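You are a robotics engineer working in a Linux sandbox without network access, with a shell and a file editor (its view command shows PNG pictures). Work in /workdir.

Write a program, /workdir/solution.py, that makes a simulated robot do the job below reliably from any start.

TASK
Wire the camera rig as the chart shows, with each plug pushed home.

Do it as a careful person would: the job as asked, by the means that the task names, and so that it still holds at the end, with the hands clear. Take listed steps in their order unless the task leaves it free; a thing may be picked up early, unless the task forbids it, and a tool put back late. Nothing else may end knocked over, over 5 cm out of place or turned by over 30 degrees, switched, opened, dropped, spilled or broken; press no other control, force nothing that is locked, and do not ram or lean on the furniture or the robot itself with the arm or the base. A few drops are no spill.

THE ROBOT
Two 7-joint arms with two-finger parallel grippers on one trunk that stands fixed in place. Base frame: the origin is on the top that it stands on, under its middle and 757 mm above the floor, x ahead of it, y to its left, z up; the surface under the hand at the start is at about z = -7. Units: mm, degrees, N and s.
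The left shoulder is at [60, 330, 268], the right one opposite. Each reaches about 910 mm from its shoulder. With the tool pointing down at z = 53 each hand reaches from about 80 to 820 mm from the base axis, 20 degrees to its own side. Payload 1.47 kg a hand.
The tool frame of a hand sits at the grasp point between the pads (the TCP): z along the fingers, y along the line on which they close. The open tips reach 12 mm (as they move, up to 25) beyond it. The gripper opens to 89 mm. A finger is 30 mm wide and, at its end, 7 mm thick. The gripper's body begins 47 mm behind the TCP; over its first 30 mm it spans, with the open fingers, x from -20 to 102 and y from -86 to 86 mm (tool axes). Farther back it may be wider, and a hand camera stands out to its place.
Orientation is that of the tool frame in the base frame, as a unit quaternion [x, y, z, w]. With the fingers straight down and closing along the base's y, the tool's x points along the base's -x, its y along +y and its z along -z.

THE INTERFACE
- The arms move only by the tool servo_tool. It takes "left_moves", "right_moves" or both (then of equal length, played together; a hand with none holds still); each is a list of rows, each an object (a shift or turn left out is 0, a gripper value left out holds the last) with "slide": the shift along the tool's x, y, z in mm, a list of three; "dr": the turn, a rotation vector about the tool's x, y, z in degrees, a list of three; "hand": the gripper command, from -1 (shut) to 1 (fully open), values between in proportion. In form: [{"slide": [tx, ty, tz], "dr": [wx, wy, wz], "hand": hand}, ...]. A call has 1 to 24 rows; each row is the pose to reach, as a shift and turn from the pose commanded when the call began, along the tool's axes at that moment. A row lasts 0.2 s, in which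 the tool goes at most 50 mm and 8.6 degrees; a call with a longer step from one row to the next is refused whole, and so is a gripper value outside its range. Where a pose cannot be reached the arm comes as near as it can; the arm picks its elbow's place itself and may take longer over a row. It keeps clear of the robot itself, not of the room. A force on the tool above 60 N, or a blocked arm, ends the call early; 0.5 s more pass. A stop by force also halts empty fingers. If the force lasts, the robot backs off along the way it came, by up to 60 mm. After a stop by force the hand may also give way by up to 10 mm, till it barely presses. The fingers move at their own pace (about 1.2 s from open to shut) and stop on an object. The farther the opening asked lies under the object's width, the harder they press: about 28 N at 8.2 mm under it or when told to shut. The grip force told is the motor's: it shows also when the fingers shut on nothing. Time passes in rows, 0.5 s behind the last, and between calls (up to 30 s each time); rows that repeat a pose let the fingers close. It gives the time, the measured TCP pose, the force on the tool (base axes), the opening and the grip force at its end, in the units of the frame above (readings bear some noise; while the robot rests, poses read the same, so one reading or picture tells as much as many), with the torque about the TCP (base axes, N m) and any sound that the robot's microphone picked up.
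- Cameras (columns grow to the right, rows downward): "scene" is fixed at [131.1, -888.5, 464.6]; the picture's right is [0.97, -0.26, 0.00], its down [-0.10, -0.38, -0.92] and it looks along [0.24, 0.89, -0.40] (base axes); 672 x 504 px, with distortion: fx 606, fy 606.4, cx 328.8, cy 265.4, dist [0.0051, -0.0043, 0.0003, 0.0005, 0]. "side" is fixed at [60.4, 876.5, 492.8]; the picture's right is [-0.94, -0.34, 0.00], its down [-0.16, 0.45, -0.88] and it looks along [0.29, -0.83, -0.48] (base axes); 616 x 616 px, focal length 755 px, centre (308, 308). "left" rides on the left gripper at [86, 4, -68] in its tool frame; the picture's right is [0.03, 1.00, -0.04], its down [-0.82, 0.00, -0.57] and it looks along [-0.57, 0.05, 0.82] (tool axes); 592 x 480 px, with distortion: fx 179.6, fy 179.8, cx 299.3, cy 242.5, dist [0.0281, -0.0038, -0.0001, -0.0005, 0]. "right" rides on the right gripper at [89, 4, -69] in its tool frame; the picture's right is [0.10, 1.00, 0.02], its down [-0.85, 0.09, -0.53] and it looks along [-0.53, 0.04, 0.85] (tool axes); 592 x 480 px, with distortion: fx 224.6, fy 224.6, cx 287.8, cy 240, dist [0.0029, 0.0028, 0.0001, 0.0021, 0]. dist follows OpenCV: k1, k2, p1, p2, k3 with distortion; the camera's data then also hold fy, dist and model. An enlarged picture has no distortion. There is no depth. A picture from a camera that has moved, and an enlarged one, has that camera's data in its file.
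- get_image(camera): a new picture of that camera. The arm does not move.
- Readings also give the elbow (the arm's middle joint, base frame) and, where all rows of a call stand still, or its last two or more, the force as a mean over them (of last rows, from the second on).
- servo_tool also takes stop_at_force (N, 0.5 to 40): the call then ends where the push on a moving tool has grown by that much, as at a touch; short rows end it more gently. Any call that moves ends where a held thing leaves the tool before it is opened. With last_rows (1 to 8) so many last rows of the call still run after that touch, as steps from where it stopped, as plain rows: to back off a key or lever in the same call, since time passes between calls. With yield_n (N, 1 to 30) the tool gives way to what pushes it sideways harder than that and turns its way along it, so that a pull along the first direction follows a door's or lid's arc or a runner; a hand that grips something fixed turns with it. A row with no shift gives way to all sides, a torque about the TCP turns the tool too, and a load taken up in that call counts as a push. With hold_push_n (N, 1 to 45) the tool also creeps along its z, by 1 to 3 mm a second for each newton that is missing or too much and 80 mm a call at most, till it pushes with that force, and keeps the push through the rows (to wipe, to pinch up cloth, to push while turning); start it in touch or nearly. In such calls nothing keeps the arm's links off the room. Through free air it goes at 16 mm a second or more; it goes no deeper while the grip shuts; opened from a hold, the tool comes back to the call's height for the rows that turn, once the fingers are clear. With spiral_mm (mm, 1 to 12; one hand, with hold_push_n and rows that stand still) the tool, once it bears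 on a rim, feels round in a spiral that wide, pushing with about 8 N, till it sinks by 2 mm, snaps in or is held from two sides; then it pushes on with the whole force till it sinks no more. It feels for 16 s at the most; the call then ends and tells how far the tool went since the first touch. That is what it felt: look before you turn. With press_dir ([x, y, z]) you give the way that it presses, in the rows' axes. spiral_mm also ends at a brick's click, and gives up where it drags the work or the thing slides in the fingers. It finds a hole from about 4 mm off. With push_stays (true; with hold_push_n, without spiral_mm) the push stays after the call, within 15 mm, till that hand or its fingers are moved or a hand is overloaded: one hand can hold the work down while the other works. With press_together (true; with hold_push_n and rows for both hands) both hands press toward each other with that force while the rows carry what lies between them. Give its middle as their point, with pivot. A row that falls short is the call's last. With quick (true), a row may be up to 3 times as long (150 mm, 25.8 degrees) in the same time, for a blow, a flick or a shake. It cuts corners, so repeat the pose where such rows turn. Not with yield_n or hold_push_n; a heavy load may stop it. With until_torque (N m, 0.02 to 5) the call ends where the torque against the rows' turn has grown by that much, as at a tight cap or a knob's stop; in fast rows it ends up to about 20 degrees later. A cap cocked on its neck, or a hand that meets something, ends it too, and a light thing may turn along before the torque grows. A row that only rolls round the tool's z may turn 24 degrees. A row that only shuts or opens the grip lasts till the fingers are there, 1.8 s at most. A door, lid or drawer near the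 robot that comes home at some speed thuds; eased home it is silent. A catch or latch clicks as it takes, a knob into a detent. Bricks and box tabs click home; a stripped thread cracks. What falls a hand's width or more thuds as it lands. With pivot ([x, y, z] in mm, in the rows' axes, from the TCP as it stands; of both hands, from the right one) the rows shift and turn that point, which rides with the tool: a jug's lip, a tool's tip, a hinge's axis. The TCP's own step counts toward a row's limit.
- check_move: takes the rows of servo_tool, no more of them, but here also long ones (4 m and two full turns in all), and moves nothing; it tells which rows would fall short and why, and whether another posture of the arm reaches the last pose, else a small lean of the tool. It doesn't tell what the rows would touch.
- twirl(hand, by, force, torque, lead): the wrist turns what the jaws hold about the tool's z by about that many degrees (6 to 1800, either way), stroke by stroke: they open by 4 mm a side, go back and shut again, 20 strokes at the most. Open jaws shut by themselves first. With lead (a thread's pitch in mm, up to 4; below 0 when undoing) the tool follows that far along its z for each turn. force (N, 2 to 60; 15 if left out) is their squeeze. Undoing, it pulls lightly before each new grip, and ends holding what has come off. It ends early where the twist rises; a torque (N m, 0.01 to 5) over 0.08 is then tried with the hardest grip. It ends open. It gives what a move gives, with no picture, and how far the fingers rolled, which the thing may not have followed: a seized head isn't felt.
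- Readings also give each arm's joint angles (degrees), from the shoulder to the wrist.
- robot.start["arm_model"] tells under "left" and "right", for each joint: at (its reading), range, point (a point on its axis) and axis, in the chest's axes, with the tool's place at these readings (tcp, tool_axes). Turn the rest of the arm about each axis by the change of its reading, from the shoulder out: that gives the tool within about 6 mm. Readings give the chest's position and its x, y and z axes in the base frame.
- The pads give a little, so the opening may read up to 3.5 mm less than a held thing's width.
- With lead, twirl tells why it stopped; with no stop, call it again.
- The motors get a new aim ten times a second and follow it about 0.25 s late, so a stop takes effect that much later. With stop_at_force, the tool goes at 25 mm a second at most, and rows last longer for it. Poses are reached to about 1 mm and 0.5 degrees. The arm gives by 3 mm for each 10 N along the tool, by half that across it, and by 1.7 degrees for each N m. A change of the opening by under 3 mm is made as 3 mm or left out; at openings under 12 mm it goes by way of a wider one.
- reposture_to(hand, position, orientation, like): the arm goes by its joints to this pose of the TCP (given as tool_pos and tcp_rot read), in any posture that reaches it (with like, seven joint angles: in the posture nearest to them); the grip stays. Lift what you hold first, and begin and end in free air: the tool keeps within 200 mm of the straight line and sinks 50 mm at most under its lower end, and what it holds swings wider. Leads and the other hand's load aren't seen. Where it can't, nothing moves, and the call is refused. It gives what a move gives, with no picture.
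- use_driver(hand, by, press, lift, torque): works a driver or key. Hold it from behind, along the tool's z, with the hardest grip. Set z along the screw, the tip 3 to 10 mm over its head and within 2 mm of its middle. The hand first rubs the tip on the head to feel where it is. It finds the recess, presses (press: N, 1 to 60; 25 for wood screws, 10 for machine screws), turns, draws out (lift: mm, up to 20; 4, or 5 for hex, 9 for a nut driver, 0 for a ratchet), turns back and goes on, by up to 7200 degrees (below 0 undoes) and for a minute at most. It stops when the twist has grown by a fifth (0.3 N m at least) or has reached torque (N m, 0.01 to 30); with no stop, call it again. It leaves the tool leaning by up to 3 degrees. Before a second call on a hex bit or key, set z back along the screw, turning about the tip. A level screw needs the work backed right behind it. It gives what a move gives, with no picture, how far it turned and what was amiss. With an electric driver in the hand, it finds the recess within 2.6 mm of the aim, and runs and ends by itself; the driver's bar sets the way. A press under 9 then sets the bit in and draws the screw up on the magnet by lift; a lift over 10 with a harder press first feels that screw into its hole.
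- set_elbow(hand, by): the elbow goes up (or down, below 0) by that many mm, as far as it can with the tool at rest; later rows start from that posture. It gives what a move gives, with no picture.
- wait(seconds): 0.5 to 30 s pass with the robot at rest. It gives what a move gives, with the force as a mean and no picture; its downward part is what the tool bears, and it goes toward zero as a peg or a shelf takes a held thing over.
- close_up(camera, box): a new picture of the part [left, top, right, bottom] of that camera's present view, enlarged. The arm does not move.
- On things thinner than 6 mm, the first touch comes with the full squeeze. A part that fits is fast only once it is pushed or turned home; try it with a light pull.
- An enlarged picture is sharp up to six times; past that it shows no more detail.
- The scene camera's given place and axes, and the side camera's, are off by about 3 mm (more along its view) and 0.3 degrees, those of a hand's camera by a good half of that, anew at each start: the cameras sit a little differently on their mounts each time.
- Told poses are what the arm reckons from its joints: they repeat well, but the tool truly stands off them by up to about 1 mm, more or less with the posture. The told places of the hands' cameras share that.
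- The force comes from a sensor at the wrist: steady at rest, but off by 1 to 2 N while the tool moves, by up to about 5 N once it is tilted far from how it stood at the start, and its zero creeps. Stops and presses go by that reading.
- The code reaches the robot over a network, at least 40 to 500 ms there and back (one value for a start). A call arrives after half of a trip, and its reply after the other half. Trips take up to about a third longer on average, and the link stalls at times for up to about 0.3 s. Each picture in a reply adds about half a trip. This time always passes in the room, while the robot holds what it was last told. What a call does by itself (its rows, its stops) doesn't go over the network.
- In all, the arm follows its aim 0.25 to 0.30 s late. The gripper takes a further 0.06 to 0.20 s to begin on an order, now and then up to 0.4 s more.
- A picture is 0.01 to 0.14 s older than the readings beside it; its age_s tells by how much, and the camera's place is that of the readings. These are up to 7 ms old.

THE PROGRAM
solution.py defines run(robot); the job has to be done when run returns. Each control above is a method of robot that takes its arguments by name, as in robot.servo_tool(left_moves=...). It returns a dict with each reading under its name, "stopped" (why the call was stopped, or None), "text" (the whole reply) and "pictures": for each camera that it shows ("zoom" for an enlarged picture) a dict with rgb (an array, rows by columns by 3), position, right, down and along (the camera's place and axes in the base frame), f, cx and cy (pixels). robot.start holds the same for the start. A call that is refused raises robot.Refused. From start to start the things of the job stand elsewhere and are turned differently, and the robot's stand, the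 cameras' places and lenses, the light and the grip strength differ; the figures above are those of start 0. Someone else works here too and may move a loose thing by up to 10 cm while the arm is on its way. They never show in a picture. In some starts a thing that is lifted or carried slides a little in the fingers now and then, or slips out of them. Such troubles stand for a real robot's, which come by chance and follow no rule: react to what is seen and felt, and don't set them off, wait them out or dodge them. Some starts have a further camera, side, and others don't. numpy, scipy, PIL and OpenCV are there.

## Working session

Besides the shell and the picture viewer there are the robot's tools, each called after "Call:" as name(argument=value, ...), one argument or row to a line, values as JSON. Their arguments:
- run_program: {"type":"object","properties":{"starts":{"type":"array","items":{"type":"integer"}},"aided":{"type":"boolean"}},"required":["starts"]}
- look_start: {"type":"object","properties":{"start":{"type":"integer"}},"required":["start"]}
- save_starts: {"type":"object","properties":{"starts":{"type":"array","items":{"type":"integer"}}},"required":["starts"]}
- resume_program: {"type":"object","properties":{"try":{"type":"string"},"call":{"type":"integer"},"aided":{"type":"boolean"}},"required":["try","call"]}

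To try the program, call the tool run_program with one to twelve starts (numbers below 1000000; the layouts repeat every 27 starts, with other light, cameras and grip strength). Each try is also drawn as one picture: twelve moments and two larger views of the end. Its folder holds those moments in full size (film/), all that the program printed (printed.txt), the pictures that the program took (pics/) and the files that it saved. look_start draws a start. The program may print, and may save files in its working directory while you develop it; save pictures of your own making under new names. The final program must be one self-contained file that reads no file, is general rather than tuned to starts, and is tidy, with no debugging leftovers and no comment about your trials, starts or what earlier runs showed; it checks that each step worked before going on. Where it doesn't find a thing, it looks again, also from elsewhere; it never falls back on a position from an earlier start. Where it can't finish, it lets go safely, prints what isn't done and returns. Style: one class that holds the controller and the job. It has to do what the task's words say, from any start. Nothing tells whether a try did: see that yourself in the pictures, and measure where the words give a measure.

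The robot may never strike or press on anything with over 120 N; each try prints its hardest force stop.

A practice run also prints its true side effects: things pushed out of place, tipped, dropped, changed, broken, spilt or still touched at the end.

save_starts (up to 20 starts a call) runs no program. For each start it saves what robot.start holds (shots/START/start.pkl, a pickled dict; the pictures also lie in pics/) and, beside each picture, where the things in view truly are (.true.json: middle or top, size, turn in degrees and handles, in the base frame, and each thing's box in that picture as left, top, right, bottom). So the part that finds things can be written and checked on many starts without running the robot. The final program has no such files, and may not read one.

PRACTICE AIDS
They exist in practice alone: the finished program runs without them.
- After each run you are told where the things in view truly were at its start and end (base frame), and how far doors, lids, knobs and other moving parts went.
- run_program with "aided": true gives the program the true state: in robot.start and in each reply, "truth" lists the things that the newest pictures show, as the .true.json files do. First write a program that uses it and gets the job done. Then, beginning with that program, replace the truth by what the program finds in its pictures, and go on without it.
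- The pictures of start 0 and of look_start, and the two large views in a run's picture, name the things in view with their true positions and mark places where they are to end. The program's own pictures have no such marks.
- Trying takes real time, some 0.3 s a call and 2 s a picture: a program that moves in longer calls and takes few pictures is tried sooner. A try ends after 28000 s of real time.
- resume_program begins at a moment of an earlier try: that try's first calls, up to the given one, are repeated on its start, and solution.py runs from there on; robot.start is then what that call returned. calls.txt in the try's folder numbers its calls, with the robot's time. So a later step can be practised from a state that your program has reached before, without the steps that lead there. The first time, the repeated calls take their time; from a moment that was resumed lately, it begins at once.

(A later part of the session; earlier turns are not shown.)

```bash
cd /workdir && sed -n 420,800p src/c_job.py
```

```text
        trouble = 13 * is_overlaid(plug) + misses * (12 if hemmed_in else 6)
        grips = [(trouble, self.body_grip(plug.pose), "body", 0),
                 (trouble + 4, self.corner_grip(plug.pose), "corner", 0)]
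        for k in range(4, min(len(plug.cord), 36), 2):
            point, behind = plug.cord[k], BODY_LENGTH / 2 + BOOT_LENGTH + k * CORD_STEP
            cost = 4.5 + 0.8 * self.goes + behind / 60 + covered(strangers, plug.plan, point, -18, 18, (-17, 17)) / 20
            cost += 5 * ramp(self.slack(plug.colour, point, behind), 70, 10)
            cost += 4 * self.missed(plug.colour, point, by_cord=True)
            cost += (2.0 if behind < max(under) + 20 else -2.5 * (misses > 0)) if len(under) else 0
            grips.append((cost, self.cord_grip(point), "cord", behind))
        ways = []
        for cost, grip, part, behind in grips if plug.score else grips[2:]:
            passed = under[under < behind]
            back_out = passed.max() + BODY_LENGTH + PLUGS[plug.colour].pin if len(passed) else 0
            for hand, pose in holds(grip) if self.clears_rig(grip, PLUGS[plug.colour].width + 4) else []:
                onward = strain(hand, self.seat_pose(socket, pose))
                direct = part == "body" and onward <= 1
                effort = strain(hand, pose) + abs(pose[3]) / 900 + stretch(hand, pose) / 1000
                ways.append(Record(hand=hand, grip=pose, part=part, direct=direct, roll=0.0, back_out=back_out,
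                                   behind=behind, drag=behind > 70 or not plug.score,
                                   cost=cost + effort + (onward if direct else 2.5)))
        enough = min((way.cost for way in ways if not way.drag), default=np.inf)
        for way in (way for way in ways if way.drag):
            way.cost += max(0, self.free_place(way, plug, socket).cost - 80) / 100 if way.cost < enough else 3
        return sorted(ways, key=lambda way: way.cost)

    def places_for(self, way, plug, socket):
        """Places (x, y, heading) to which a plug might be carried or dragged, and what each one costs."""
        leads = clutter(plug.plan, plug, plug.cord)
        if way.drag:
            lengths, bends = lattice(np.arange(30, 220, 15), span(60, 10)).T
            bearings = np.radians(heading(way.grip - plug.pose) + bends)
            along = np.c_[np.cos(bearings), np.sin(bearings)]
            places = flat(plug.pose) + np.c_[along * lengths[:, None], bends]
            paths = np.linspace(way.grip[:2], places[:, :2] + along * distance(way.grip, plug.pose), 120)
            crossed = read(leads, cells(plug.plan, paths)).sum(0) * np.linalg.norm(paths[1] - paths[0], axis=1)
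            extra = lengths - max(way.back_out, 60 if plug.score else 130)
            costs = np.maximum(-3 * extra, 0.4 * extra) + 1.5 * np.abs(bends) + 8 * crossed
            costs += 500 * ~self.is_mat(np.c_[paths[-1], 0 * bends])
        else:
            spots = self.from_rig(lattice(np.arange(-255, -70, 20), np.arange(-460, 461, 20), [0]))
            places = np.concatenate([np.c_[spots[:, :2], np.full(len(spots), self.yaw + off)] for off in (0, -30, 30)])
            costs = 0.4 * np.abs(np.linalg.norm(places[:, :2] - plug.pose[:2], axis=1) - 80)
            costs += np.abs(places[:, 2] - self.yaw) + 0.5 * np.linalg.norm(places[:, :2] - socket.place[:2], axis=1)
        costs += covered(leads, plug.plan, places, -40, 30, (-30, 30), 2.0)
        return places, costs + 3 * np.maximum(0, self.in_rig(places)[:, 0] + 75) + 500 * ~self.is_mat(places)

    def free_place(self, way, plug, socket):
        """A pose in which the hand leaves the plug in the clear, for a grip that reaches the socket, and its cost."""
        places, costs = self.places_for(way, plug, socket)
        offset = (way.grip - plug.pose)[:3] @ turn(plug.pose[3])
        pitches = (0, LEAN) if way.drag else (LEAN if way.part == "corner" else 0,)
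        best = Record(cost=NO_PLACE, pose=way.grip)
        for k, pitch in product(np.argsort(costs)[:600], pitches):
            if costs[k] >= best.cost:
                break
            lying = make_pose([*places[k, :2], plug.pose[2]], places[k, 2])
            pose = make_pose(shifted(lying, *offset)[:3], way.grip[3] + wrap(lying[3] - plug.pose[3]), pitch, way.roll)
            if self.slack(plug.colour, pose, way.behind) < 0 or strain(way.hand, pose) > 0.8:
                continue
            onward = any(strain(hand, grip) < 0.5 and strain(hand, self.seat_pose(socket, grip)) <= 1
                         for hand, grip in holds(self.body_grip(lying)))
            cost = costs[k] + abs(pitch) + (0 if onward else 150 if way.drag else 600)
            if cost < best.cost and self.clears_rig(self.on_mat(pose, WIDE_OPENING), WIDE_OPENING):
                best = Record(cost=cost, pose=self.on_mat(pose, WIDE_OPENING))
        return best

    # Handling a plug.

    def fetch(self, plug, socket):
        """Grips a plug or its cord in the best way that works, and gives that way; None if it missed."""
        kind, misses = PLUGS[plug.colour], self.missed(plug.colour, plug.pose)
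        for way in self.ways_to_take(plug, socket):
            if not self.bring(way.hand, at_height(way.grip, self.origin[2] + HOVER_HEIGHT)):
                continue
            if way.part == "cord":
                plan = self.close_plan(self.view_of(way.hand, shifted(way.grip, up=-TIP_REACH)), way.grip)
                found = find_cord(plan, plug.colour, flat(way.grip))
                if found is None:
                    self.note_miss(plug, way.part, way.grip)
                    return None
                exact, grip, width, wary = plug, self.cord_grip(found), CORD + 4, True
                cord = [flat(shifted(grip, ahead)) for ahead in span(20, 5)]
            else:
                exact = self.close_look(way.hand, plug)
                if exact is None:
                    break
                plan, cord, wary = exact.plan, exact.cord, is_overlaid(exact)
                if wary and not misses:
                    self.note_miss(plug, way.part, exact.pose)
                    return None
                grip = self.body_grip(exact.pose) if way.part == "body" else self.corner_grip(exact.pose)
                roll = np.radians(exact.pose[5] - grip[5])
                width = (kind.width * abs(np.cos(roll)) + BODY_HEIGHT * abs(np.sin(roll))) * self.scale
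            way.grip = wound(grip, way.grip[3])
            options = [option for option in landings(plan, exact, cord, way.grip, width, wary or misses % 2)
                       if self.clears_rig(*option)]
            options = options[misses // 2:] or options
            if not options or not self.can_reach(way.hand, shifted(options[0][0], up=60), options[0][0], way.grip):
                continue
            if not self.grip(way, options, kind):
                self.note_miss(plug, way.part, way.grip)
                return None
            if way.part != "cord":
                tcp, tool = self.tool(way.hand)
                way.middle = (exact.pose[:3] - tcp) @ tool @ FINGERS_DOWN * [1, 0, 1]
                start = FINGER_WIDTH / 2 - way.slide
                end = max(GRIP_BACK + BODY_LENGTH / 2 + kind.pin, start)
                crossed = covered(clutter(plan, exact, cord), plan, flat(way.grip), start, end, (-16, 16)) > 40
                way.back_out = kind.pin + 18 if crossed and way.part == "body" else 0
                if not self.has(way.hand, kind.width):
                    way.direct, way.roll = False, -50 * np.sign(exact.pose[5])
            return way
        self.phantoms.append(plug)
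        self.note_miss(plug, "body", plug.pose)
        return None

    def land(self, hand, landing, opening):
        """Lowers the open fingers to a pose or till they touch something, and tells how much higher they stay."""
        self.set_fingers(hand, opening)
        high, aside = self.pose(hand)[2] - landing[2], -22 * np.tan(np.radians(landing[5]))
        self.move(hand, *(shifted(landing, 0, aside, up) for up in (high, min(high, 60), 22)))
        self.ease_elbow(hand)
        self.move(hand, landing, pace=2.5, stop_at_force=TOUCH_FORCE)
        return max(0.0, self.pose(hand)[2] - landing[2])

    def grip(self, way, options, kind):
        """Puts the open fingers down where they can, slides them along the lead to the grip and shuts them."""
        hand = way.hand
        second = [option for option in options if distance(option[0], options[0][0]) > 18]
        for landing, opening in options[:1] + second[:1]:
            raised = self.land(hand, landing, opening)
            if raised > (3.0 if way.part == "cord" else 5.0):
                self.move(hand, shifted(landing, up=45))
                continue
            way.slide = (way.grip - landing)[:3] @ turn(landing[3])[:, 0]
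            if abs(way.slide) > 1:
                self.move(hand, shifted(landing, way.slide, up=raised), pace=5.0, stop_at_force=SNAG_FORCE)
            self.set_fingers(hand, 0)
            if self.has(hand, CORD) if way.part == "cord" else self.has(hand, kind.width, BODY_HEIGHT):
                return True
            break
        self.let_go(hand, max(opening, self.opening(hand) + 6))
        return False

    def let_go(self, hand, opening):
        self.set_fingers(hand, opening)
        self.lift_clear(hand)

    def toward_rig(self, pose, way):
        return pose + np.r_[way * turn(self.yaw)[:, 0], 0, 0, 0]

    def off_rig(self, pose, room):
        """The pose drawn back from the rig so far that there is that much room ahead of it."""
        return self.toward_rig(pose, min(0, -self.in_rig(pose[:3])[0] - room))

    def draw_out(self, way, plug):
        """Slides a plug that was just gripped out from under cords and away from the rig."""
        start = self.pose(way.hand)
        lying = shifted(plug.pose, -way.back_out)
        goal = shifted(start + self.off_rig(lying, 70) - plug.pose, up=4)
        while strain(way.hand, goal) > 1 and distance(start, goal) > 2:
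            goal = start + 0.7 * (goal - start)
        if distance(start, goal) > 2:
            self.move(way.hand, goal, pace=10.0, stop_at_force=DRAG_FORCE)

    def pull_along(self, hand, *goals, pace):
        """Takes what the hand holds through the goals; goes on after a tug, and gives up if the lead is caught."""
        rest = self.force(hand)
        for _ in range(3):
            if self.move(hand, at_height(self.pose(hand), goals[0][2]), *goals, pace=pace, stop_at_force=SNAG_FORCE):
                return self.is_holding(hand)
            if not self.is_holding(hand) or np.linalg.norm(self.force(hand) - rest) > SNAG_FORCE:
                break
        return False

    def carry(self, hand, goal):
        """Takes what the hand holds over the other leads to a pose."""
        return self.pull_along(hand, at_height(goal, max(self.origin[2] + CARRY_HEIGHT, goal[2])), goal, pace=20.0)

    def lay_down(self, hand, *places):
        """Puts what the hand holds on the mat, at the first of the places that the lead reaches, and lets go."""
        if self.is_holding(hand):
            any(self.carry(hand, shifted(place, up=12)) or not self.is_holding(hand) for place in places)
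        if self.is_holding(hand):
            pose = self.off_rig(self.pose(hand), 75)
            self.ease_elbow(hand)
            self.move(hand, pose, shifted(self.on_mat(pose, WIDE_OPENING), up=1.5), pace=4.0, stop_at_force=SNAG_FORCE)
        self.let_go(hand, WIDE_OPENING)

    def push(self, hand, socket, line, rest):
        """Pushes along a pose's line, giving way sideways, till the plug snaps; rest is the free hand's force."""
        axes = turn(self.yaw)
        for _ in range(30):
            force, pose = self.force(hand) - rest, self.pose(hand)
            room = ((socket.place - hand_outline(pose, 0)[:35]) @ axes)[:, 0].min()
            astray = np.linalg.norm(((pose - line)[:3] @ axes)[1:]) > 7
            if self.snapped or -force[0] > PUSH_FORCE or room < 2.5 or astray or not self.is_holding(hand):
                break
            ahead = (3.0 if -force[0] < 30 else 2.0) * ramp(np.linalg.norm(force[1:]) + force[0] / 6, 7, 3)
            step = np.clip(force * [0, 0.15, 0.3], -2, 2) + [ahead, 0, 0]
            self.move(hand, make_pose(pose[:3] + axes @ step, *line[3:]))
        for _ in range(3):
            force = self.force(hand) - rest
            if np.linalg.norm(force) > 6:
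                step = force * [0.22, 0.12, 0.25] + [0, 0, 0.08 * force[0]]
                self.move(hand, make_pose(self.pose(hand)[:3] + axes @ step, *line[3:]))
        return self.snapped

    def feel_in(self, hand, socket, held):
        """Sets the held plug's tip on the socket, feels it in and pushes; backs out if it doesn't snap home."""
        yaw, pitch = wrap(self.yaw, self.pose(hand)[3]), 0.0 if -7 < held.pitch < 3 else max(-held.pitch, -6)
        mouth = make_pose(socket.place + SAG * UP - turn(yaw, pitch) @ held.tip, yaw, pitch)
        if not self.pull_along(hand, shifted(mouth, -6), pace=10.0):
            return False
        self.ease_elbow(hand)
        rest = self.force(hand)
        if not self.move(hand, shifted(mouth, -4), shifted(mouth, 5), pace=1.0, stop_at_force=TOUCH_FORCE):
            inward = turn(self.yaw)[:, 0] @ self.tool(hand)[1]
            self.servo(hand, [{}] * 3, hold_push_n=DRAG_FORCE, spiral_mm=4, press_dir=inward.tolist())
        if not self.push(hand, socket, mouth, rest):
            self.move(hand, shifted(self.pose(hand), -PLUGS[socket.colour].pin - 5), pace=5.0)
        return self.snapped

    def insert(self, way, socket):
        """Brings the held plug before the socket, measures it there and tries to get it home."""
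        hand, kind, seat = way.hand, PLUGS[socket.colour], self.seat_pose(socket, way.grip)
        stages = [shifted(seat, -kind.pin - back) for back in (55, 45, 35, 25, 15)]
        stage = next((pose for pose in stages if stretch(hand, pose) > REACH[0]), stages[-1])
        if not self.carry(hand, stage):
            return False
        for aside, up in ((10, -10), (-10, 8), (0, 0)):
            held = self.look_in_hand(way, kind)
            if held is not None and self.feel_in(hand, socket, held):
                return True
            self.move(hand, stage, shifted(stage, 0, aside, up), pace=5.0, stop_at_force=SNAG_FORCE)
        return False

    def plug_in(self, plug, socket):
        """One go at bringing a loose plug home, or else to a place from which that can be done."""
        self.snapped = False
        way = self.fetch(plug, socket)
        if way is None:
            return
        if way.drag:
            self.move(way.hand, shifted(self.free_place(way, plug, socket).pose, up=9), pace=10.0,
                      stop_at_force=DRAG_FORCE)
            self.let_go(way.hand, 20)
        else:
            self.draw_out(way, plug)
            start = self.pose(way.hand)
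            if way.direct and self.insert(way, socket):
                socket.filled = True
                self.misses = [miss for miss in self.misses if miss.colour != plug.colour]
                self.let_go(way.hand, PLUGS[plug.colour].width + 10)
                return
            self.lay_down(way.hand, self.free_place(way, plug, socket).pose, start)
        if way.direct or distance(self.pose(way.hand), way.grip) < 20:
            self.note_miss(plug, way.part, self.pose(way.hand))

    def press_home(self, socket, gap):
        """Feels whether a plug sticks in its socket and pushes it; True if it was found loose or gone."""
        (hand, seat), width = self.hand_for(socket), PLUGS[socket.colour].width
        grip, self.snapped = shifted(seat, -max(gap, 0)), False
        if not self.bring(hand, at_height(grip, self.origin[2] + HOVER_HEIGHT)):
            return False
        self.set_fingers(hand, width + 10)
        self.move(hand, shifted(grip, up=30))
        self.ease_elbow(hand)
        rest = self.force(hand)
        self.move(hand, grip, pace=3.0, stop_at_force=DRAG_FORCE)
        if self.pose(hand)[2] < grip[2] + 4:
            self.set_fingers(hand, 0)
            socket.filled &= self.opening(hand) > width - 4
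            socket.filled |= self.has(hand, width) and self.push(hand, socket, grip, rest)
        self.let_go(hand, width + 10)
        return self.snapped or not socket.filled

    def check_plugs(self):
        """Looks at each plug that went home, and feels for those that may have come loose."""
        gaps = [(self.gap(socket), socket) for socket in sorted(self.sockets, key=lambda socket: socket.place[1])
                if socket.filled]
        for gap, socket in sorted(gaps, key=lambda pair: -np.inf if pair[0] is None else -pair[0]):
            if gap is None or gap > 4 or self.pops > 0:
                self.pops -= self.press_home(socket, gap or 0.0)
        self.pops = 0

    # The job.

    def next_move(self, plugs, sockets):
        """The plug to take next and its socket, so that the lead is spread out and not crossed."""
        if len(plugs) < 2:
            return plugs[0], min(sockets, key=lambda socket: distance(socket.place, plugs[0].pose))
        right, left = plugs[::-1] if is_left_end(*plugs) else plugs

        def cost(plug, socket, other, side):
            apart = side * (self.in_rig(socket.place) - self.in_rig(other.pose[:3]))[1]
            effort = min((way.cost for way in self.ways_to_take(plug, socket)), default=30)
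            doubt = (50 if is_overlaid(plug) else 150) * ramp(plug.score, 1.05, 0.8)
            drag = 0.2 * max(0, distance(socket.place, other.pose) - 250)
            return 12 * effort + doubt + drag - min(apart, 2 * apart, 130)

        moves = sorted([(right, sockets[0], left, -1), (left, sockets[1], right, 1)], key=lambda move: cost(*move))
        return moves[self.goes in (3, 4)][:2]

    def wire(self, colour):
        """Brings both plugs of a lead home, in a few goes each."""
        self.phantoms, self.goes = [], 0
        while self.goes < 7 and self.open_sockets(colour):
            plugs = self.search(colour)
            if not plugs:
                return
            plug, socket = self.next_move(plugs, self.open_sockets(colour))
            gap = self.gap(socket) if self.goes % 2 and distance(plug.pose, socket.place) < 45 else None
            if gap is None:
                self.plug_in(self.stand_in(plug) if self.goes % 2 and self.is_stuck(plug) else plug, socket)
            else:
                self.press_home(socket, gap)
            self.goes = 0 if socket.filled and not self.pops else self.goes + 1
            if self.pops:
                self.check_plugs()

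    def choose_order(self):
        plans = [self.overview(hand) for hand in HANDS[::-1]]
        loops, plugs = {}, {}
        for device, port in zip(self.sockets[::2], self.sockets[1::2]):
            loops[device.colour] = hanging_loop((device.place, port.place), turn(self.yaw)[:, 0])
            plugs[device.colour] = max((self.loose_plugs(plan, device.colour) for plan in plans), key=len)
        return lead_order(loops, plugs)

    def survey(self):
        """Finds the rig, reads the chart and measures the sockets."""
        if self.find_rig():
            for hand in HANDS:
                self.calibrate(hand)
            for hand in HANDS if self.read_chart() else ():
                self.measure_side(hand)

    def clear_hands(self):
        """Puts down whatever the hands hold and takes them aside."""
        for hand in HANDS:
            if self.is_holding(hand) and not self.snapped:
                self.lay_down(hand)
            elif self.pose(hand)[2] < self.origin[2] + CARRY_HEIGHT:
                self.let_go(hand, self.opening(hand) + 10)
            self.park(hand)

    def guarded(self, step, *arguments):
        """Does a step of the job; if the robot refuses it or a picture makes no sense, it clears the hands."""
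        try:
            return step(*arguments)
        except (self.robot.Refused, ArithmeticError, LookupError, ValueError, cv2.error) as error:
            print(f"A step was broken off: {error}")
            return None if step == self.clear_hands else self.guarded(self.clear_hands)

    def run(self):
        self.guarded(self.survey)
        order = (self.guarded(self.choose_order) or self.colours) if self.sockets else ()
        for _ in range(6):
            for colour in order:
                self.guarded(self.wire, colour)
            self.guarded(self.check_plugs)
            if all(socket.filled for socket in self.sockets):
                break
        self.guarded(self.clear_hands)
        done = [socket.name for socket in self.sockets if socket.filled]
        missing = [name for name in DEVICE_NAMES + PORT_NAMES if name not in done]
        print(f"Not done: no plug is home in {', '.join(missing)}." if missing else "All twelve plugs are home.")


def run(robot):
    RigWirer(robot).run()
```

```bash
cd /workdir && cat src/b_plan.py; sed -n 1,130p src/a_vision.py
```

```text
def fit_loose_plug(views, kind, scale, guess):
    """The pose of a plug that may lie raised, tilted or rolled, from one view behind and one beside it."""
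    level = fit_plug(views[:1], kind, scale, guess, lattice(span(9, 1), span(3, 1), [0], span(6, 2), [0], [0]),
                     np.array([5, 3, 0.1, 5, 0.1, 0.1]))
    to_eye = (views[0].position - level.pose[:3]) @ turn(level.pose[3])
    fits = []
    for roll in (0,) if kind.round else (0, 30, -30, 60, -60, 90):
        trials = lattice(span(1.5, 1.5), span(2.4, 1.2), np.arange(0, 22, 3), [0], span(30, 6), [roll])
        trials[:, :2] += np.outer(trials[:, 2], to_eye[:2] / to_eye[2])
        fits.append(fit_plug(views, kind, scale, level.pose, trials, np.array([15, 8, 10, 5, 15, 60])))
        if fits[-1].seen > 0.75:
            break
    return max(fits, key=lambda fit: fit.seen - 0.03 * (abs(fit.pose[5]) > 20))


def follow(plan, colour, start, length):
    """Poses (x, y, heading) along a cord, backward from a start and under other leads, as far as it shows."""
    bends, behind = span(24, 3.0), lattice(-CORD_STEP * np.arange(0.5, 4.1, 0.5), [0])
    path, lost, shown = [start], 0, 1
    while len(path) * CORD_STEP < length and lost < 4:
        trials = path[-1] + lattice([0], [0], bends)
        own, any_lead = (read(image, cells(plan, placed(trials, behind))) @ np.linspace(0.22, 0.03, len(behind))
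                         for image in (plan.ridges[colour], plan.leads))
        best = (own + 0.35 * (any_lead - own) * (own.max() < 0.4) - 0.002 * np.abs(bends)).argmax()
        path.append(np.r_[placed(trials[best], behind)[1], trials[best, 2]])
        if own[best] > 0.2:
            lost, shown = 0, len(path)
        else:
            lost += 0.3 if any_lead[best] > 0.5 else 1
    return np.array(path[:shown])


def trace_cord(plug):
    """Poses (x, y, heading toward the plug) along the half of a cord that is next to a plug."""
    start = shifted(on_plan(plug.plan, plug.pose), -BODY_LENGTH / 2 - BOOT_LENGTH)
    return follow(plug.plan, plug.colour, flat(start), CORD_LENGTH / 2)


def cord_ends(plan, colour):
    """The two ends of the longest run of a cord in a plan, as stand-ins for plugs that don't show."""
    ridge, longest, about = plan.ridges[colour], [], [0, 0, 180]
    seeds = plan.points[ridge > 0.7][:, :2]
    for seed in seeds[::len(seeds) // 30 + 1]:
        trials = np.r_[seed, 0] + lattice([0], [0], np.arange(0, 180, 6))
        start = trials[read(ridge, cells(plan, placed(trials, lattice(span(14, 2), [0])))).sum(1).argmax()]
        run = np.vstack([follow(plan, colour, start + about, CORD_LENGTH)[:0:-1] - about,
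                         follow(plan, colour, start, CORD_LENGTH)])
        longest = max(longest, run, key=len)
    runs = (longest, longest[::-1] + about) if len(longest) > 15 else ()
    return [Record(colour=colour, pose=make_pose([*run[0, :2], plan.corner[2]], wrap(run[0, 2])), score=0.0,
                   plan=plan, cord=run[5:45]) for run in runs]


def buried(plug):
    """How far behind a plug's middle its lead runs under other ones."""
    plan, pose = plug.plan, on_plan(plug.plan, plug.pose)
    others = np.max([share for colour, share in plan.shares.items() if colour != plug.colour], axis=0)
    hidden = cv2.blur(others - plan.shares[plug.colour], [int(2.5 / plan.step)] * 2)
    body = np.arange(2 - BODY_LENGTH / 2, BODY_LENGTH / 2 + BOOT_LENGTH, 2.0)
    half_widths = np.where(body < BODY_LENGTH / 2 - 1, PLUGS[plug.colour].width / 2 - 2.5, 0)
    points = [placed(flat(pose), lattice([-back], np.linspace(-half, half, 5)))
              for back, half in zip(body, half_widths)]
    points += list(placed(plug.cord[:28], lattice(span(2, 1), [0])))
    behind = np.r_[body, BODY_LENGTH / 2 + BOOT_LENGTH + CORD_STEP * np.arange(len(points) - len(body))]
    return behind[read(hidden, cells(plan, np.array(points))).max(1) > 0.3]


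def is_overlaid(plug):
    """Whether another lead lies over a plug where the fingers would take it."""
    return np.count_nonzero(np.abs(buried(plug) - GRIP_BACK) < FINGER_WIDTH / 2 + 2) > 0


def find_cord(plan, colour, guess):
    """The stretch of a cord (x, y, heading) that lies nearest to a guess; None if there is none."""
    offsets = lattice(span(12, 0.5), span(20, 4))
    trials = np.c_[placed(guess, offsets[:, :1] * [0, 1]), guess[2] + offsets[:, 1]]
    support = read(plan.shares[colour], cells(plan, placed(trials, lattice(span(14, 2), span(2, 1))))).mean(1)
    best = (support - np.abs(offsets) @ [0.01, 0.002]).argmax()
    return trials[best] if support[best] > 0.45 else None


def on_plan(plan, pose):
    """The pose at which a thing shows in a plan, if it stands higher than the plan's level."""
    ray = pose[:3] - plan.eye
    return make_pose(plan.eye + ray * (plan.corner[2] - plan.eye[2]) / ray[2], pose[3])


def is_left_end(plug, other):
    """Whether a plug is the left one once its lead is laid as a plain U that opens toward the rig."""
    mine, theirs = (cord[:26][-1] for cord in (plug.cord, other.cord))
    chord = heading(theirs - mine)
    return mine[2] - theirs[2] + wrap(chord - mine[2] - 180) + wrap(theirs[2] - chord) > 0


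# ----------------------------------------------------------------------------------- planning

def near_hand(place):
    return "left" if place[1] > 0 else "right"


def stretch(hand, pose):
    return float(np.linalg.norm(pose[:2] - SHOULDER[hand]))


def strain(hand, pose):
    """0 for a pose that the arm takes with ease, growing to 1 at the limits of its reach and twist."""
    twist = SIDE[hand] * (pose[3] - heading(pose[:2] - SHOULDER[hand]))
    lean = pose[4] * np.cos(np.radians(twist))
    radius = stretch(hand, pose) - lean * (5.0 if lean > 0 else 2.5)
    return max(0.0, 1 - min((twist - TWIST[0]) / 25, (TWIST[1] - twist) / 25,
                            (radius - REACH[0]) / 25, (REACH[1] - radius) / 120,
                            (stretch(OTHER[hand], pose) - ARM_ROOM) / 35, (np.hypot(*pose[:2]) - TRUNK_ROOM) / 25))


def wound(pose, like):
    """The pose with so many whole turns added that its yaw comes nearest to like."""
    return np.r_[pose[:3], wrap(pose[3], like), pose[4:]]


def holds(pose):
    """Each hand that can take a pose, with the pose as that hand's wrist would be wound."""
    ways = [(hand, wound(pose, SIDE[hand] * like)) for hand in HANDS for like in (0, 360)]
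    return [(hand, way) for hand, way in ways if strain(hand, way) <= 1]


def waypoints(hand, start, goal, pace):
    """Poses from start to goal, a row apart, on a line that bends round the shoulder."""
    way = goal - start
    count = int(max(np.linalg.norm(way[:3]) / pace, np.linalg.norm(way[3:]) / 7.0)) + 1
    poses = start + np.outer(np.arange(1, count + 1) / count, way)
    least = min(stretch(hand, start), stretch(hand, goal), REACH[0] + 30)
    for pose in poses:
        pose[:2] = SHOULDER[hand] + (pose[:2] - SHOULDER[hand]) * np.clip(least / stretch(hand, pose), 1, 1.3)
    return list(poses)


def hand_outline(pose, opening):
    """Points on the underside of the fingers, the gripper and its camera at a pose."""
    half, edge = opening / 2, FINGER_WIDTH / 2
    levels = [(-edge, edge, half + FINGER_THICKNESS, 0), (-edge, edge, half + 12, 15), (-edge, edge, half + 20, 30),
              (-edge, edge, 48, 45), (-edge, edge, 64, 60), (-22, 22, 52, 72), (-38, 38, 52, 105),
              (0, 62, 18, 98), (-112, 0, 22, 88)]
    points = np.concatenate([lattice(np.linspace(back, front, 5), np.linspace(-side, side, 7), [height - TIP_REACH])
                             for back, front, side, height in levels])
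    return pose[:3] + points @ turn(*pose[3:]).T


def clutter(plan, plug, cord=()):
    """An image of the plan that is 1 on all leads, but for one plug and the given poses of its cord."""
    own, kind = plan.shares[plug.colour].copy(), PLUGS[plug.colour]
    pose, end = flat(on_plan(plan, plug.pose)), BODY_LENGTH / 2 + 3
    erase(own, plan, pose, -end, end, kind.width / 2 + 1.5)
    erase(own, plan, pose, -end - BOOT_LENGTH, 0, 5.0)
    for stretch_of_cord in cord:
        erase(own, plan, stretch_of_cord, -4, 4, CORD / 2 + 1.2)
    others = np.max([share for colour, share in plan.shares.items() if colour != plug.colour], axis=0)
    erase(others, plan, pose, end - 5, end + kind.pin, kind.hole[0] / 2 + 1.0)
    return np.maximum(own, cv2.morphologyEx(others, cv2.MORPH_OPEN, np.ones([int(2.5 / plan.step)] * 2)))


def covered(image, plan, poses, back, front, sides, step=1.0):
    """The area that is set in an image of the plan, within a rectangle at each of the poses."""
    points = lattice(np.arange(back, front + 0.1, step), np.arange(min(sides), max(sides) + 0.1, step))
    return step * step * read(image, cells(plan, placed(poses, points))).sum(-1)


def landings(plan, plug, cord, grip, width, wary):
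    """Ways to put the open fingers down at a grip, or to slide them to a plug, as (pose, opening), best first.

    They keep off other plugs and the plug's own cord; if wary, off other cords too.
    """
    strangers = clutter(plan, plug, cord)
    own, block = clutter(plan, plug) - strangers, np.ones([int(7 / plan.step)] * 2)
    bulk = cv2.blur(cv2.dilate(cv2.morphologyEx(strangers, cv2.MORPH_OPEN, block), block), block.shape)
    obstacles, ways, reach = bulk + strangers * (1.0 if wary else 0.15), [], FINGER_WIDTH / 2 + 2
    for ahead, *gaps in lattice(np.arange(-55, 46, 5) if width > 2 * CORD else [0], [2.0, 4.5], [2.0, 4.5]):
        pose = flat(shifted(grip, ahead, TIP_REACH * np.sin(np.radians(grip[5]))))
        inner = width / 2 + np.array(gaps)
        cost = max(0.8 * ahead, -0.3 * ahead) + 12 * (ahead != 0) + 2 * (9 - sum(gaps))
        cost += covered(strangers, plan, pose, -reach, reach, inner * [1, -1]) * (1.0 if wary else 0.3)
        for sides in (inner[:, None] + [-1, FINGER_THICKNESS + 1]) * [[1], [-1]]:
            cost += covered(obstacles, plan, pose, -reach, reach, sides)
            cost += covered(own, plan, pose, -reach, max(0, -ahead), sides)
        ways.append((cost, shifted(grip, ahead, (gaps[0] - gaps[1]) / 2), inner.sum()))
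    return [way[1:] for way in sorted(ways, key=lambda way: way[0])]


def hanging_loop(ends, ahead):
    """About where a lead comes to lie that is plugged in at both ends, as points seen from above."""
    sag = 290 - 0.5 * np.linalg.norm(ends[0] - ends[1])
    t = np.linspace(0, 1, 60)[:, None]
    loop = ends[0] + (ends[1] - ends[0]) * t * t * (3 - 2 * t) - ahead * (42 + 3 * sag * t * (1 - t))
    return np.vstack([ends[0], loop, ends[1]])[:, :2]


def pinned(plug, colour):
    """1 if a plug's cord runs under the lead of that colour, 0 if it doesn't."""
    along = cells(plug.plan, placed(plug.cord, lattice(span(2, 1), [0])))
    hidden = read(plug.plan.shares[colour], along) * (1 - read(plug.plan.shares[plug.colour], along))
    return ramp(hidden.sum(), 1.5, 3.5)


def harm(loop, plugs, others):
    """How much it covers, sweeps and drags another lead if a lead is first brought from plugs to loop."""
    swept = cv2.convexHull(np.vstack([loop] + [plug.cord[:, :2] for plug in plugs]).astype(np.float32))
    cost = 0.0
    for other in others:
        depths = np.array([cv2.pointPolygonTest(swept, point[:2].tolist(), True) for point in other.cord])
        inside, clearance = ramp(depths, -25, 10), np.linalg.norm(loop - other.pose[:2], axis=1).min()
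        cost += 0.5 * inside[0] + 0.3 * inside.mean() + ramp(clearance, 50, 15)
    if plugs and others:
        way = distance(np.vstack([plug.cord for plug in plugs]).mean(0), loop.mean(0))
        cost += max(pinned(plug, others[0].colour) for plug in plugs) * max(0.7, way / 40 - 3)
    return cost


def lead_order(loops, plugs):
    """The order of the leads in which the earlier ones upset the later ones least; slack ones first."""
    costs = {(first, later): harm(loops[first], plugs[first], plugs[later])
             + np.linalg.norm(loops[first][0] - loops[first][-1]) / 300 for first, later in permutations(loops, 2)}
    return min(permutations(loops), key=lambda order: sum(costs[pair] for pair in combinations(order, 2)))
"""Wires the camera rig: six leads, each from its device to its socket on the controller.

The hand cameras find the rig, its sockets and the loose plugs. Each plug is taken from above,
measured in the fingers, felt into its socket and pushed till it snaps; then it is looked at.
Lengths are in mm, angles in degrees and forces in N. The rig's frame has its origin on the mat
under the middle of the controller's face, x into the rig and y to the left. A pose is
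(x, y, z, yaw, pitch, roll); a level hand has its fingers down and its camera behind them, and a
hand's yaw counts the whole turns of its wrist.
"""

from contextlib import suppress
from itertools import combinations, permutations, product
from types import SimpleNamespace as Record

import cv2
import numpy as np
from scipy import ndimage
from scipy.optimize import least_squares
from scipy.spatial.transform import Rotation

# The robot.
HANDS = ("left", "right")
SIDE = {"left": 1, "right": -1}
OTHER = {"left": "right", "right": "left"}
SHOULDER = {"left": np.array([60.0, 330.0]), "right": np.array([60.0, -330.0])}
FINGERS_DOWN = np.diag([-1.0, 1.0, -1.0])
FULL_OPENING = 89.0
TIP_REACH = 25.0
FINGER_WIDTH, FINGER_THICKNESS = 31.0, 7.0
UP = np.array([0.0, 0.0, 1.0])

# The parts at their nominal size; all of them share one scale, which is measured.
BODY_LENGTH, BOOT_LENGTH, BODY_HEIGHT = 32.0, 10.3, 12.5
CORD, CORD_LENGTH = 4.0, 400.0
JACK = Record(round=True, width=12.6, pin=29.2, hole=(7.1, 7.1))
USB = Record(round=False, width=18.0, pin=9.0, hole=(12.75, 5.25))
BARREL = Record(round=True, width=12.6, pin=9.5, hole=(6.25, 6.25))
NETWORK = Record(round=False, width=18.0, pin=13.0, hole=(12.45, 8.75))
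SMALL_JACK = Record(round=True, width=12.6, pin=13.5, hole=(4.25, 4.25))
PLUGS = {"red": JACK, "blue": USB, "black": BARREL, "green": NETWORK, "white": USB, "yellow": SMALL_JACK}
# Against the mat: the hue, how far that may be off, and the strength.
TINTS = {"red": (13, 26, 1.0), "yellow": (72, 18, 1.1), "green": (126, 22, 0.72), "blue": (235, 34, 0.48)}
GREY_HUE = 32.0

# The rig from left to right, which is the chart from top to bottom.
SOCKET_KINDS = (JACK, USB, BARREL, NETWORK, USB, SMALL_JACK)
DEVICE_NAMES = ("STOP BUTTON", "CAMERA A", "POWER", "NETWORK", "CAMERA B", "LOAD CELL")
PORT_NAMES = ("STOP", "USB 1", "DC IN", "LAN", "USB 2", "FORCE")
DEVICE_PLACES = np.array([390.0, 295.0, 200.0, -200.0, -295.0, -390.0])
PORT_PLACES = np.array([105.0, 63.0, 21.0, -21.0, -63.0, -105.0])
SOCKET_HEIGHT = 33.0

# The way of working.
REACH = (200.0, 690.0)  # from the shoulder, with the fingers straight down
ARM_ROOM, TRUNK_ROOM = 150.0, 125.0  # from the other shoulder, and from the robot's middle
WOUND_UP, ELBOW_OUT = (100, 75, 100), (45, -65, -55)  # angles of an arm's three upper joints
ELBOW_HEIGHT = 520.0  # at which an upper arm leans well off the upright
TWIST = (-35.0, 385.0)  # of the hand, outward from the line from the shoulder
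GRIP_BACK = 9.0  # of the fingers' middle behind the body's middle
GRIP_HEIGHT, CARRY_HEIGHT, HOVER_HEIGHT, FREE_HEIGHT = 26.0, 80.0, 150.0, 230.0  # of the TCP over the mat
LEAN = -20.0  # the pitch of a hand that works near the robot's foot
SAG = 0.5  # of a hand that feels its way ahead
NO_PLACE = 2000.0  # the cost of finding no place for a plug
WIDE_OPENING = 38.0  # for letting go on the mat
TOUCH_FORCE, DRAG_FORCE, SNAG_FORCE, PUSH_FORCE = 4.0, 6.0, 10.0, 48.0
CORD_STEP = 5.0  # between the points of a traced cord


# ---------------------------------------------------------------------------------- geometry

def turn(yaw, pitch=0.0, roll=0.0):
    """Axes with x toward the heading yaw, the nose up by pitch and the left side up by roll."""
    return Rotation.from_euler("ZYX", np.stack([yaw, -pitch, roll], -1), degrees=True).as_matrix()


def angles(axes):
    return Rotation.from_matrix(axes).as_euler("ZYX", degrees=True) * [1, -1, 1]


def make_pose(place, yaw, pitch=0.0, roll=0.0):
    return np.r_[place, yaw, pitch, roll].astype(float)


def shifted(pose, ahead=0.0, left=0.0, up=0.0):
    return pose + np.r_[turn(pose[3]) @ [ahead, left, up], 0, 0, 0]


def at_height(pose, z):
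    return np.r_[pose[:2], z, pose[3:]]


def flat(pose):
    """A pose as seen from above: (x, y, heading)."""
    return pose[[0, 1, 3]]


def distance(one, other):
    """The distance between two points or poses, as seen from above."""
    return float(np.linalg.norm(one[:2] - other[:2]))


def heading(vector):
    return float(np.degrees(np.arctan2(vector[1], vector[0])))


def wrap(angle, middle=0.0):
    return (angle - middle + 180.0) % 360.0 - 180.0 + middle


def ramp(value, zero, one):
    return np.clip((value - zero) / (one - zero), 0.0, 1.0)


def lattice(*axes):
    """Every combination of the values given for each axis, as rows."""
    return np.stack(np.meshgrid(*axes, indexing="ij"), -1).reshape(-1, len(axes)).astype(float)


def span(reach, step):
    return np.arange(-reach, reach + step / 2, step)


def intersect(rays):
    """The point nearest to rays that are given as (origin, point on the ray)."""
    matrix, vector = np.zeros((3, 3)), np.zeros(3)
    for origin, point in rays:
        way = (point - origin) / np.linalg.norm(point - origin)
        across = np.eye(3) - np.outer(way, way)
        matrix += across
        vector += across @ origin
```

```bash
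cd /workdir && ls runs | grep 029; cat tmp/lg.sh; cat tmp/odd.sh; grep -n "short\|meet" runs/029_start159/log.txt | head -10; sed -n 1,99p src/z_debug.py
```

```text
029_start110
029_start127
029_start149
029_start157
029_start158
029_start159
029_start176
029_start186
029_start248
029_start275
029_start302
029_start329
#!/bin/bash
# lg.sh run from to
d=$(printf "/workdir/runs/%03d_start%s" ${1%.*} ${1#*.})
awk -F'[][ ]' -v a=$2 -v b=$3 '$2>=a && $2<=b' $d/log.txt | sed -E "s/(left|right) joints allow a turn[^]]*\]//; s/stops so far[^N]*N//; s/$([ -z "$4" ] && echo 'J \[[^]]*\]' || echo ZZZ)//; s/'stop_at_force': //; s/ +/ /g; s/\((left|right) hand\): //; s/the force on the tool changed by as much as was asked.*/FORCE/; s/the (left|right) tool went since the first touch/went/; s/, / /g" | cut -c1-210
#!/bin/sh
# only the goes that did not run straight through
python /workdir/tmp/brief.py "$@" | grep -E "==|order|^t |MISS|!|reloc|drag|PRESS|pop|thud|EXC|REFUSED|ROLL|gap" | sed -E 's/ gap(-?[0-9.]+)\/\.([0-9]+)/ \1\/\2/g'
172:[148 323]    . l 17 {'stop_at_force': np.float64(6.0)} [86.4, -153.2, 104.8] F [-0.2, 0.1, -0.6] w 20.0 0.1 J [41, 18, 47, 123, -18, 46, -100] left hand out of reach, approached as far as the arm can: row 8 (row 8: the arm would meet the other arm; shor
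173:[149 324]    . l 22  [86.5, -153.2, 105.9] F [0.1, 0.4, -0.6] w 20.0 0.1 J [41, 18, 47, 123, -18, 46, -100] left hand out of reach, approached as far as the arm can: row 1 (row 1: the arm would meet the other arm; shor
174:[150 325]    . l 22  [86.4, -153.1, 105.8] F [-0.2, 0.2, -0.6] w 20.0 0.0 J [41, 18, 47, 123, -18, 46, -100] left hand out of reach, approached as far as the arm can: row 1 (row 1: the arm would meet the other arm; shor
175:[151 326]    . l 22  [86.4, -153.1, 105.8] F [0.0, 0.2, -0.4] w 20.0 0.1 J [41, 18, 47, 123, -18, 46, -100] left hand out of reach, approached as far as the arm can: row 1 (row 1: the arm would meet the other arm; shor
176:[154 329]    . l 14  [86.4, -153.1, 105.8] F [-0.1, 0.3, -0.7] w 20.0 0.0 J [41, 18, 47, 123, -18, 46, -100] left hand out of reach, approached as far as the arm can: row 1 (row 1: the arm would meet the other arm; shor
177:[155 330]    . l 14  [86.4, -153.1, 105.8] F [-0.3, 0.4, -0.5] w 20.0 0.0 J [41, 18, 47, 123, -18, 46, -100] left hand out of reach, approached as far as the arm can: row 1 (row 1: the arm would meet the other arm; shor
178:[156 331]    . l 14  [86.4, -153.1, 105.8] F [-0.2, 0.4, -0.7] w 20.0 0.1 J [41, 18, 47, 123, -18, 46, -100] left hand out of reach, approached as far as the arm can: row 1 (row 1: the arm would meet the other arm; shor
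179:[159 334]    . l 22  [86.4, -153.1, 105.8] F [0.1, 0.3, -0.7] w 20.0 0.1 J [41, 18, 47, 123, -18, 46, -100] left hand out of reach, approached as far as the arm can: row 1 (row 1: the arm would meet the other arm; shor
180:[160 335]    . l 22  [86.4, -153.1, 105.8] F [0.0, 0.3, -0.6] w 20.0 0.1 J [41, 18, 47, 123, -18, 46, -100] left hand out of reach, approached as far as the arm can: row 1 (row 1: the arm would meet the other arm; shor
181:[161 336]    . l 22  [86.4, -153.1, 105.8] F [0.0, 0.3, -0.7] w 20.0 0.1 J [41, 18, 47, 123, -18, 46, -100] left hand out of reach, approached as far as the arm can: row 1 (row 1: the arm would meet the other arm; shor


# ===== development layer =====
import pickle as _pk, time as _time, traceback as _tb
np.set_printoptions(precision=1, suppress=True, linewidth=250)
_D = dict(call=0, ev=[], t=0.0, truth=None, job=None, log=None)

def _log(*a):
    if _D['log'] is None: _D['log'] = open('log.txt', 'w')
    print(f"[{_D['call']} {_D['t']:.0f}]", *a, file=_D['log'], flush=True)

def _fmt(x):
    if isinstance(x, Record):
        return '{' + ' '.join(f'{k}={_fmt(v)}' for k, v in vars(x).items() if k not in ('plan', 'seen_from', 'cord', 'axes', 'rgb', 'shares', 'points', 'view')) + '}'
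    if isinstance(x, (list, tuple)): return '[' + ', '.join(_fmt(v) for v in x) + ']'
    if isinstance(x, (float, np.floating)): return f'{x:.2f}'
    return ' '.join(str(x).split())

class _Spy:
    def __init__(s, robot): s._r = robot; s.start = robot.start; s.Refused = robot.Refused
    def __getattr__(s, name):
        def call(**kw):
            _D['call'] += 1
            try: r = getattr(s._r, name)(**kw)
            except Exception as e:
                _log('REFUSED', name, e); raise
            if r.get('time') is not None: _D['t'] = r['time']
            for p in r.get('pictures', {}).values(): p['call'] = _D['call']
            if r.get('pictures'): _D['truth'] = r.get('truth')
            if name == 'check_move' and 'short' in r['text']: _log('   check', r['text'][:300].replace('\n', ' '))
            if name in ('servo_tool', 'reposture_to', 'wait', 'set_elbow'):
                h = kw.get('hand') or ('left' if 'left_moves' in kw else 'right')
                extra = [l[:110] for l in r['text'].split('\n') if not l.startswith(('left_', 'right_', 'chest', 'time', 'stops so far')) and 'joints allow' not in l]
                _log('   .', h[0], len(kw.get(h + '_moves', [])), {k: v for k, v in kw.items() if k in ('stop_at_force', 'hold_push_n', 'spiral_mm', 'by')} or '',
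                     r[h + '_tool_pos'], 'F', r[h + '_ft_force'], 'w', r[h + '_gripper_width'], r[h + '_gripper_force'], 'J', [round(a) for a in r[h + '_joint angles']], *extra)
            return r
        return call

def _lite(v): return Record(**{k: x for k, x in vars(v).items() if k != 'rgb'})
_make_view, _make_plan, _fit_plug, _landings = make_view, make_plan, fit_plug, landings
def make_view(p, *a):
    v = _make_view(p, *a); v.call = p.get('call', 0); return v
def _rig():
    j = _D['job']; return Record(origin=j.origin, yaw=j.yaw, scale=j.scale, sockets=[Record(**vars(s)) for s in j.sockets])
def make_plan(views, *a):
    _D['ev'].append(dict(tag='plan', call=_D['call'], views=[_lite(v) for v in views], args=a[:-1], rig=_rig(), truth=_D['truth'], where=_D['where'][-1])); return _make_plan(views, *a)
def _true(pose, kind, scale, guess):
    T = [t for t in _D['truth'] or [] if 'plug' in t['name']]; off = scale * (kind.pin - 10.3) / 2
    c = pose[:3] + turn(*pose[3:])[:, 0] * off
    T = [t for t in T if np.linalg.norm(t['centre'] - c) < 11]
    if T:
        t = min(T, key=lambda t: np.linalg.norm(t['centre'] - c)); dy = wrap(t.get('yaw', 0) + 90 - guess[3])
        return np.r_[(t['centre'] - guess[:3]) @ turn(*guess[3:]) - [off, 0, 0], dy, t.get('tilt', 90) - 90 - guess[4]]
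def _record(views, kind, scale, guess, f, held=False):
    tr = _true(f.pose, kind, scale, guess)
    _log('  fit', _D['where'][-1], np.r_[(f.pose - guess)[:3] @ turn(*guess[3:]), wrap((f.pose - guess)[3:])], f'{f.seen:.2f}', 'true', tr)
    _D['ev'].append(dict(tag='fit', call=_D['call'], views=[_lite(v) for v in views], kind=kind, scale=scale, guess=guess, fit=Record(pose=f.pose.copy(), seen=f.seen), true=tr, where=_D['where'][-1], colour=_D.get('colour')))
def fit_plug(views, kind, scale, guess, trials, doubt, held=False):
    f = _fit_plug(views, kind, scale, guess, trials, doubt, held)
    if _D['where'][-1] != 'close_look': _record(views, kind, scale, guess, f)
    return f
_fit_loose_plug = fit_loose_plug
def fit_loose_plug(views, kind, scale, guess):
    f = _fit_loose_plug(views, kind, scale, guess); _record(views, kind, scale, guess, f); return f
def landings(plan, plug, cord, grip, width, slide):
    w = _landings(plan, plug, cord, grip, width, slide)
    _log('  landing', round(float(covered(clutter(plan, plug, cord), plan, flat(grip), -17, 17, (-w[0][1] / 2 - 8, w[0][1] / 2 + 8)))), (w[0][0] - grip)[:3] @ turn(grip[3]), round(w[0][1] - width, 1))
    _D['ev'].append(dict(tag='landing', call=_D['call'], way=(0, *w[0]), grip=grip)); return w
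_D['where'] = ['']
def _wrap(name, show_args, show_result):
    fn = getattr(RigWirer, name, None)
    if fn is None: return
    def method(self, *a, **k):
        if name == 'wire': _D['colour'] = a[0]
        if show_args: _log('>', name, _fmt(a))
        _D['where'].append(name); r = fn(self, *a, **k); _D['where'].pop()
        if show_result: _log('<', name, _fmt(r))
        if name == 'plug_in': _pk.dump(_D['ev'], open('ev.pkl', 'wb'))
        return r
    setattr(RigWirer, name, method)
for _n in ('overview',): _wrap(_n, 0, 0)
for _n in ('wire', 'plug_in', 'lay_down', 'press_home'): _wrap(_n, 1, 0)
for _n in ('search', 'close_look', 'look_in_hand', 'gap', 'fetch', 'grip', 'carry', 'insert', 'choose_order', 'free_place', 'read_chart', 'push', 'hidden_plugs', 'check_plugs'): _wrap(_n, 0, 1)

_guarded = RigWirer.guarded
def _g(self, step, *a):
    if step == self.clear_hands: return _guarded(self, step, *a)
    def traced(*a):
        try: return step(*a)
        except Exception: _log('EXC', _tb.format_exc()); raise
    return _guarded(self, traced, *a)
RigWirer.guarded = _g

def run(robot):
    t = _time.time(); c = _time.process_time(); job = _D['job'] = RigWirer(_Spy(robot))
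    try: job.run()
    except Exception: print(_tb.format_exc()[-700:]); _log(_tb.format_exc())
    _log('END', _fmt(_rig()), job.mounts, 'real', round(_time.time() - t), 'cpu', round(_time.process_time() - c))
    _pk.dump(_D['ev'], open('ev.pkl', 'wb'))
```

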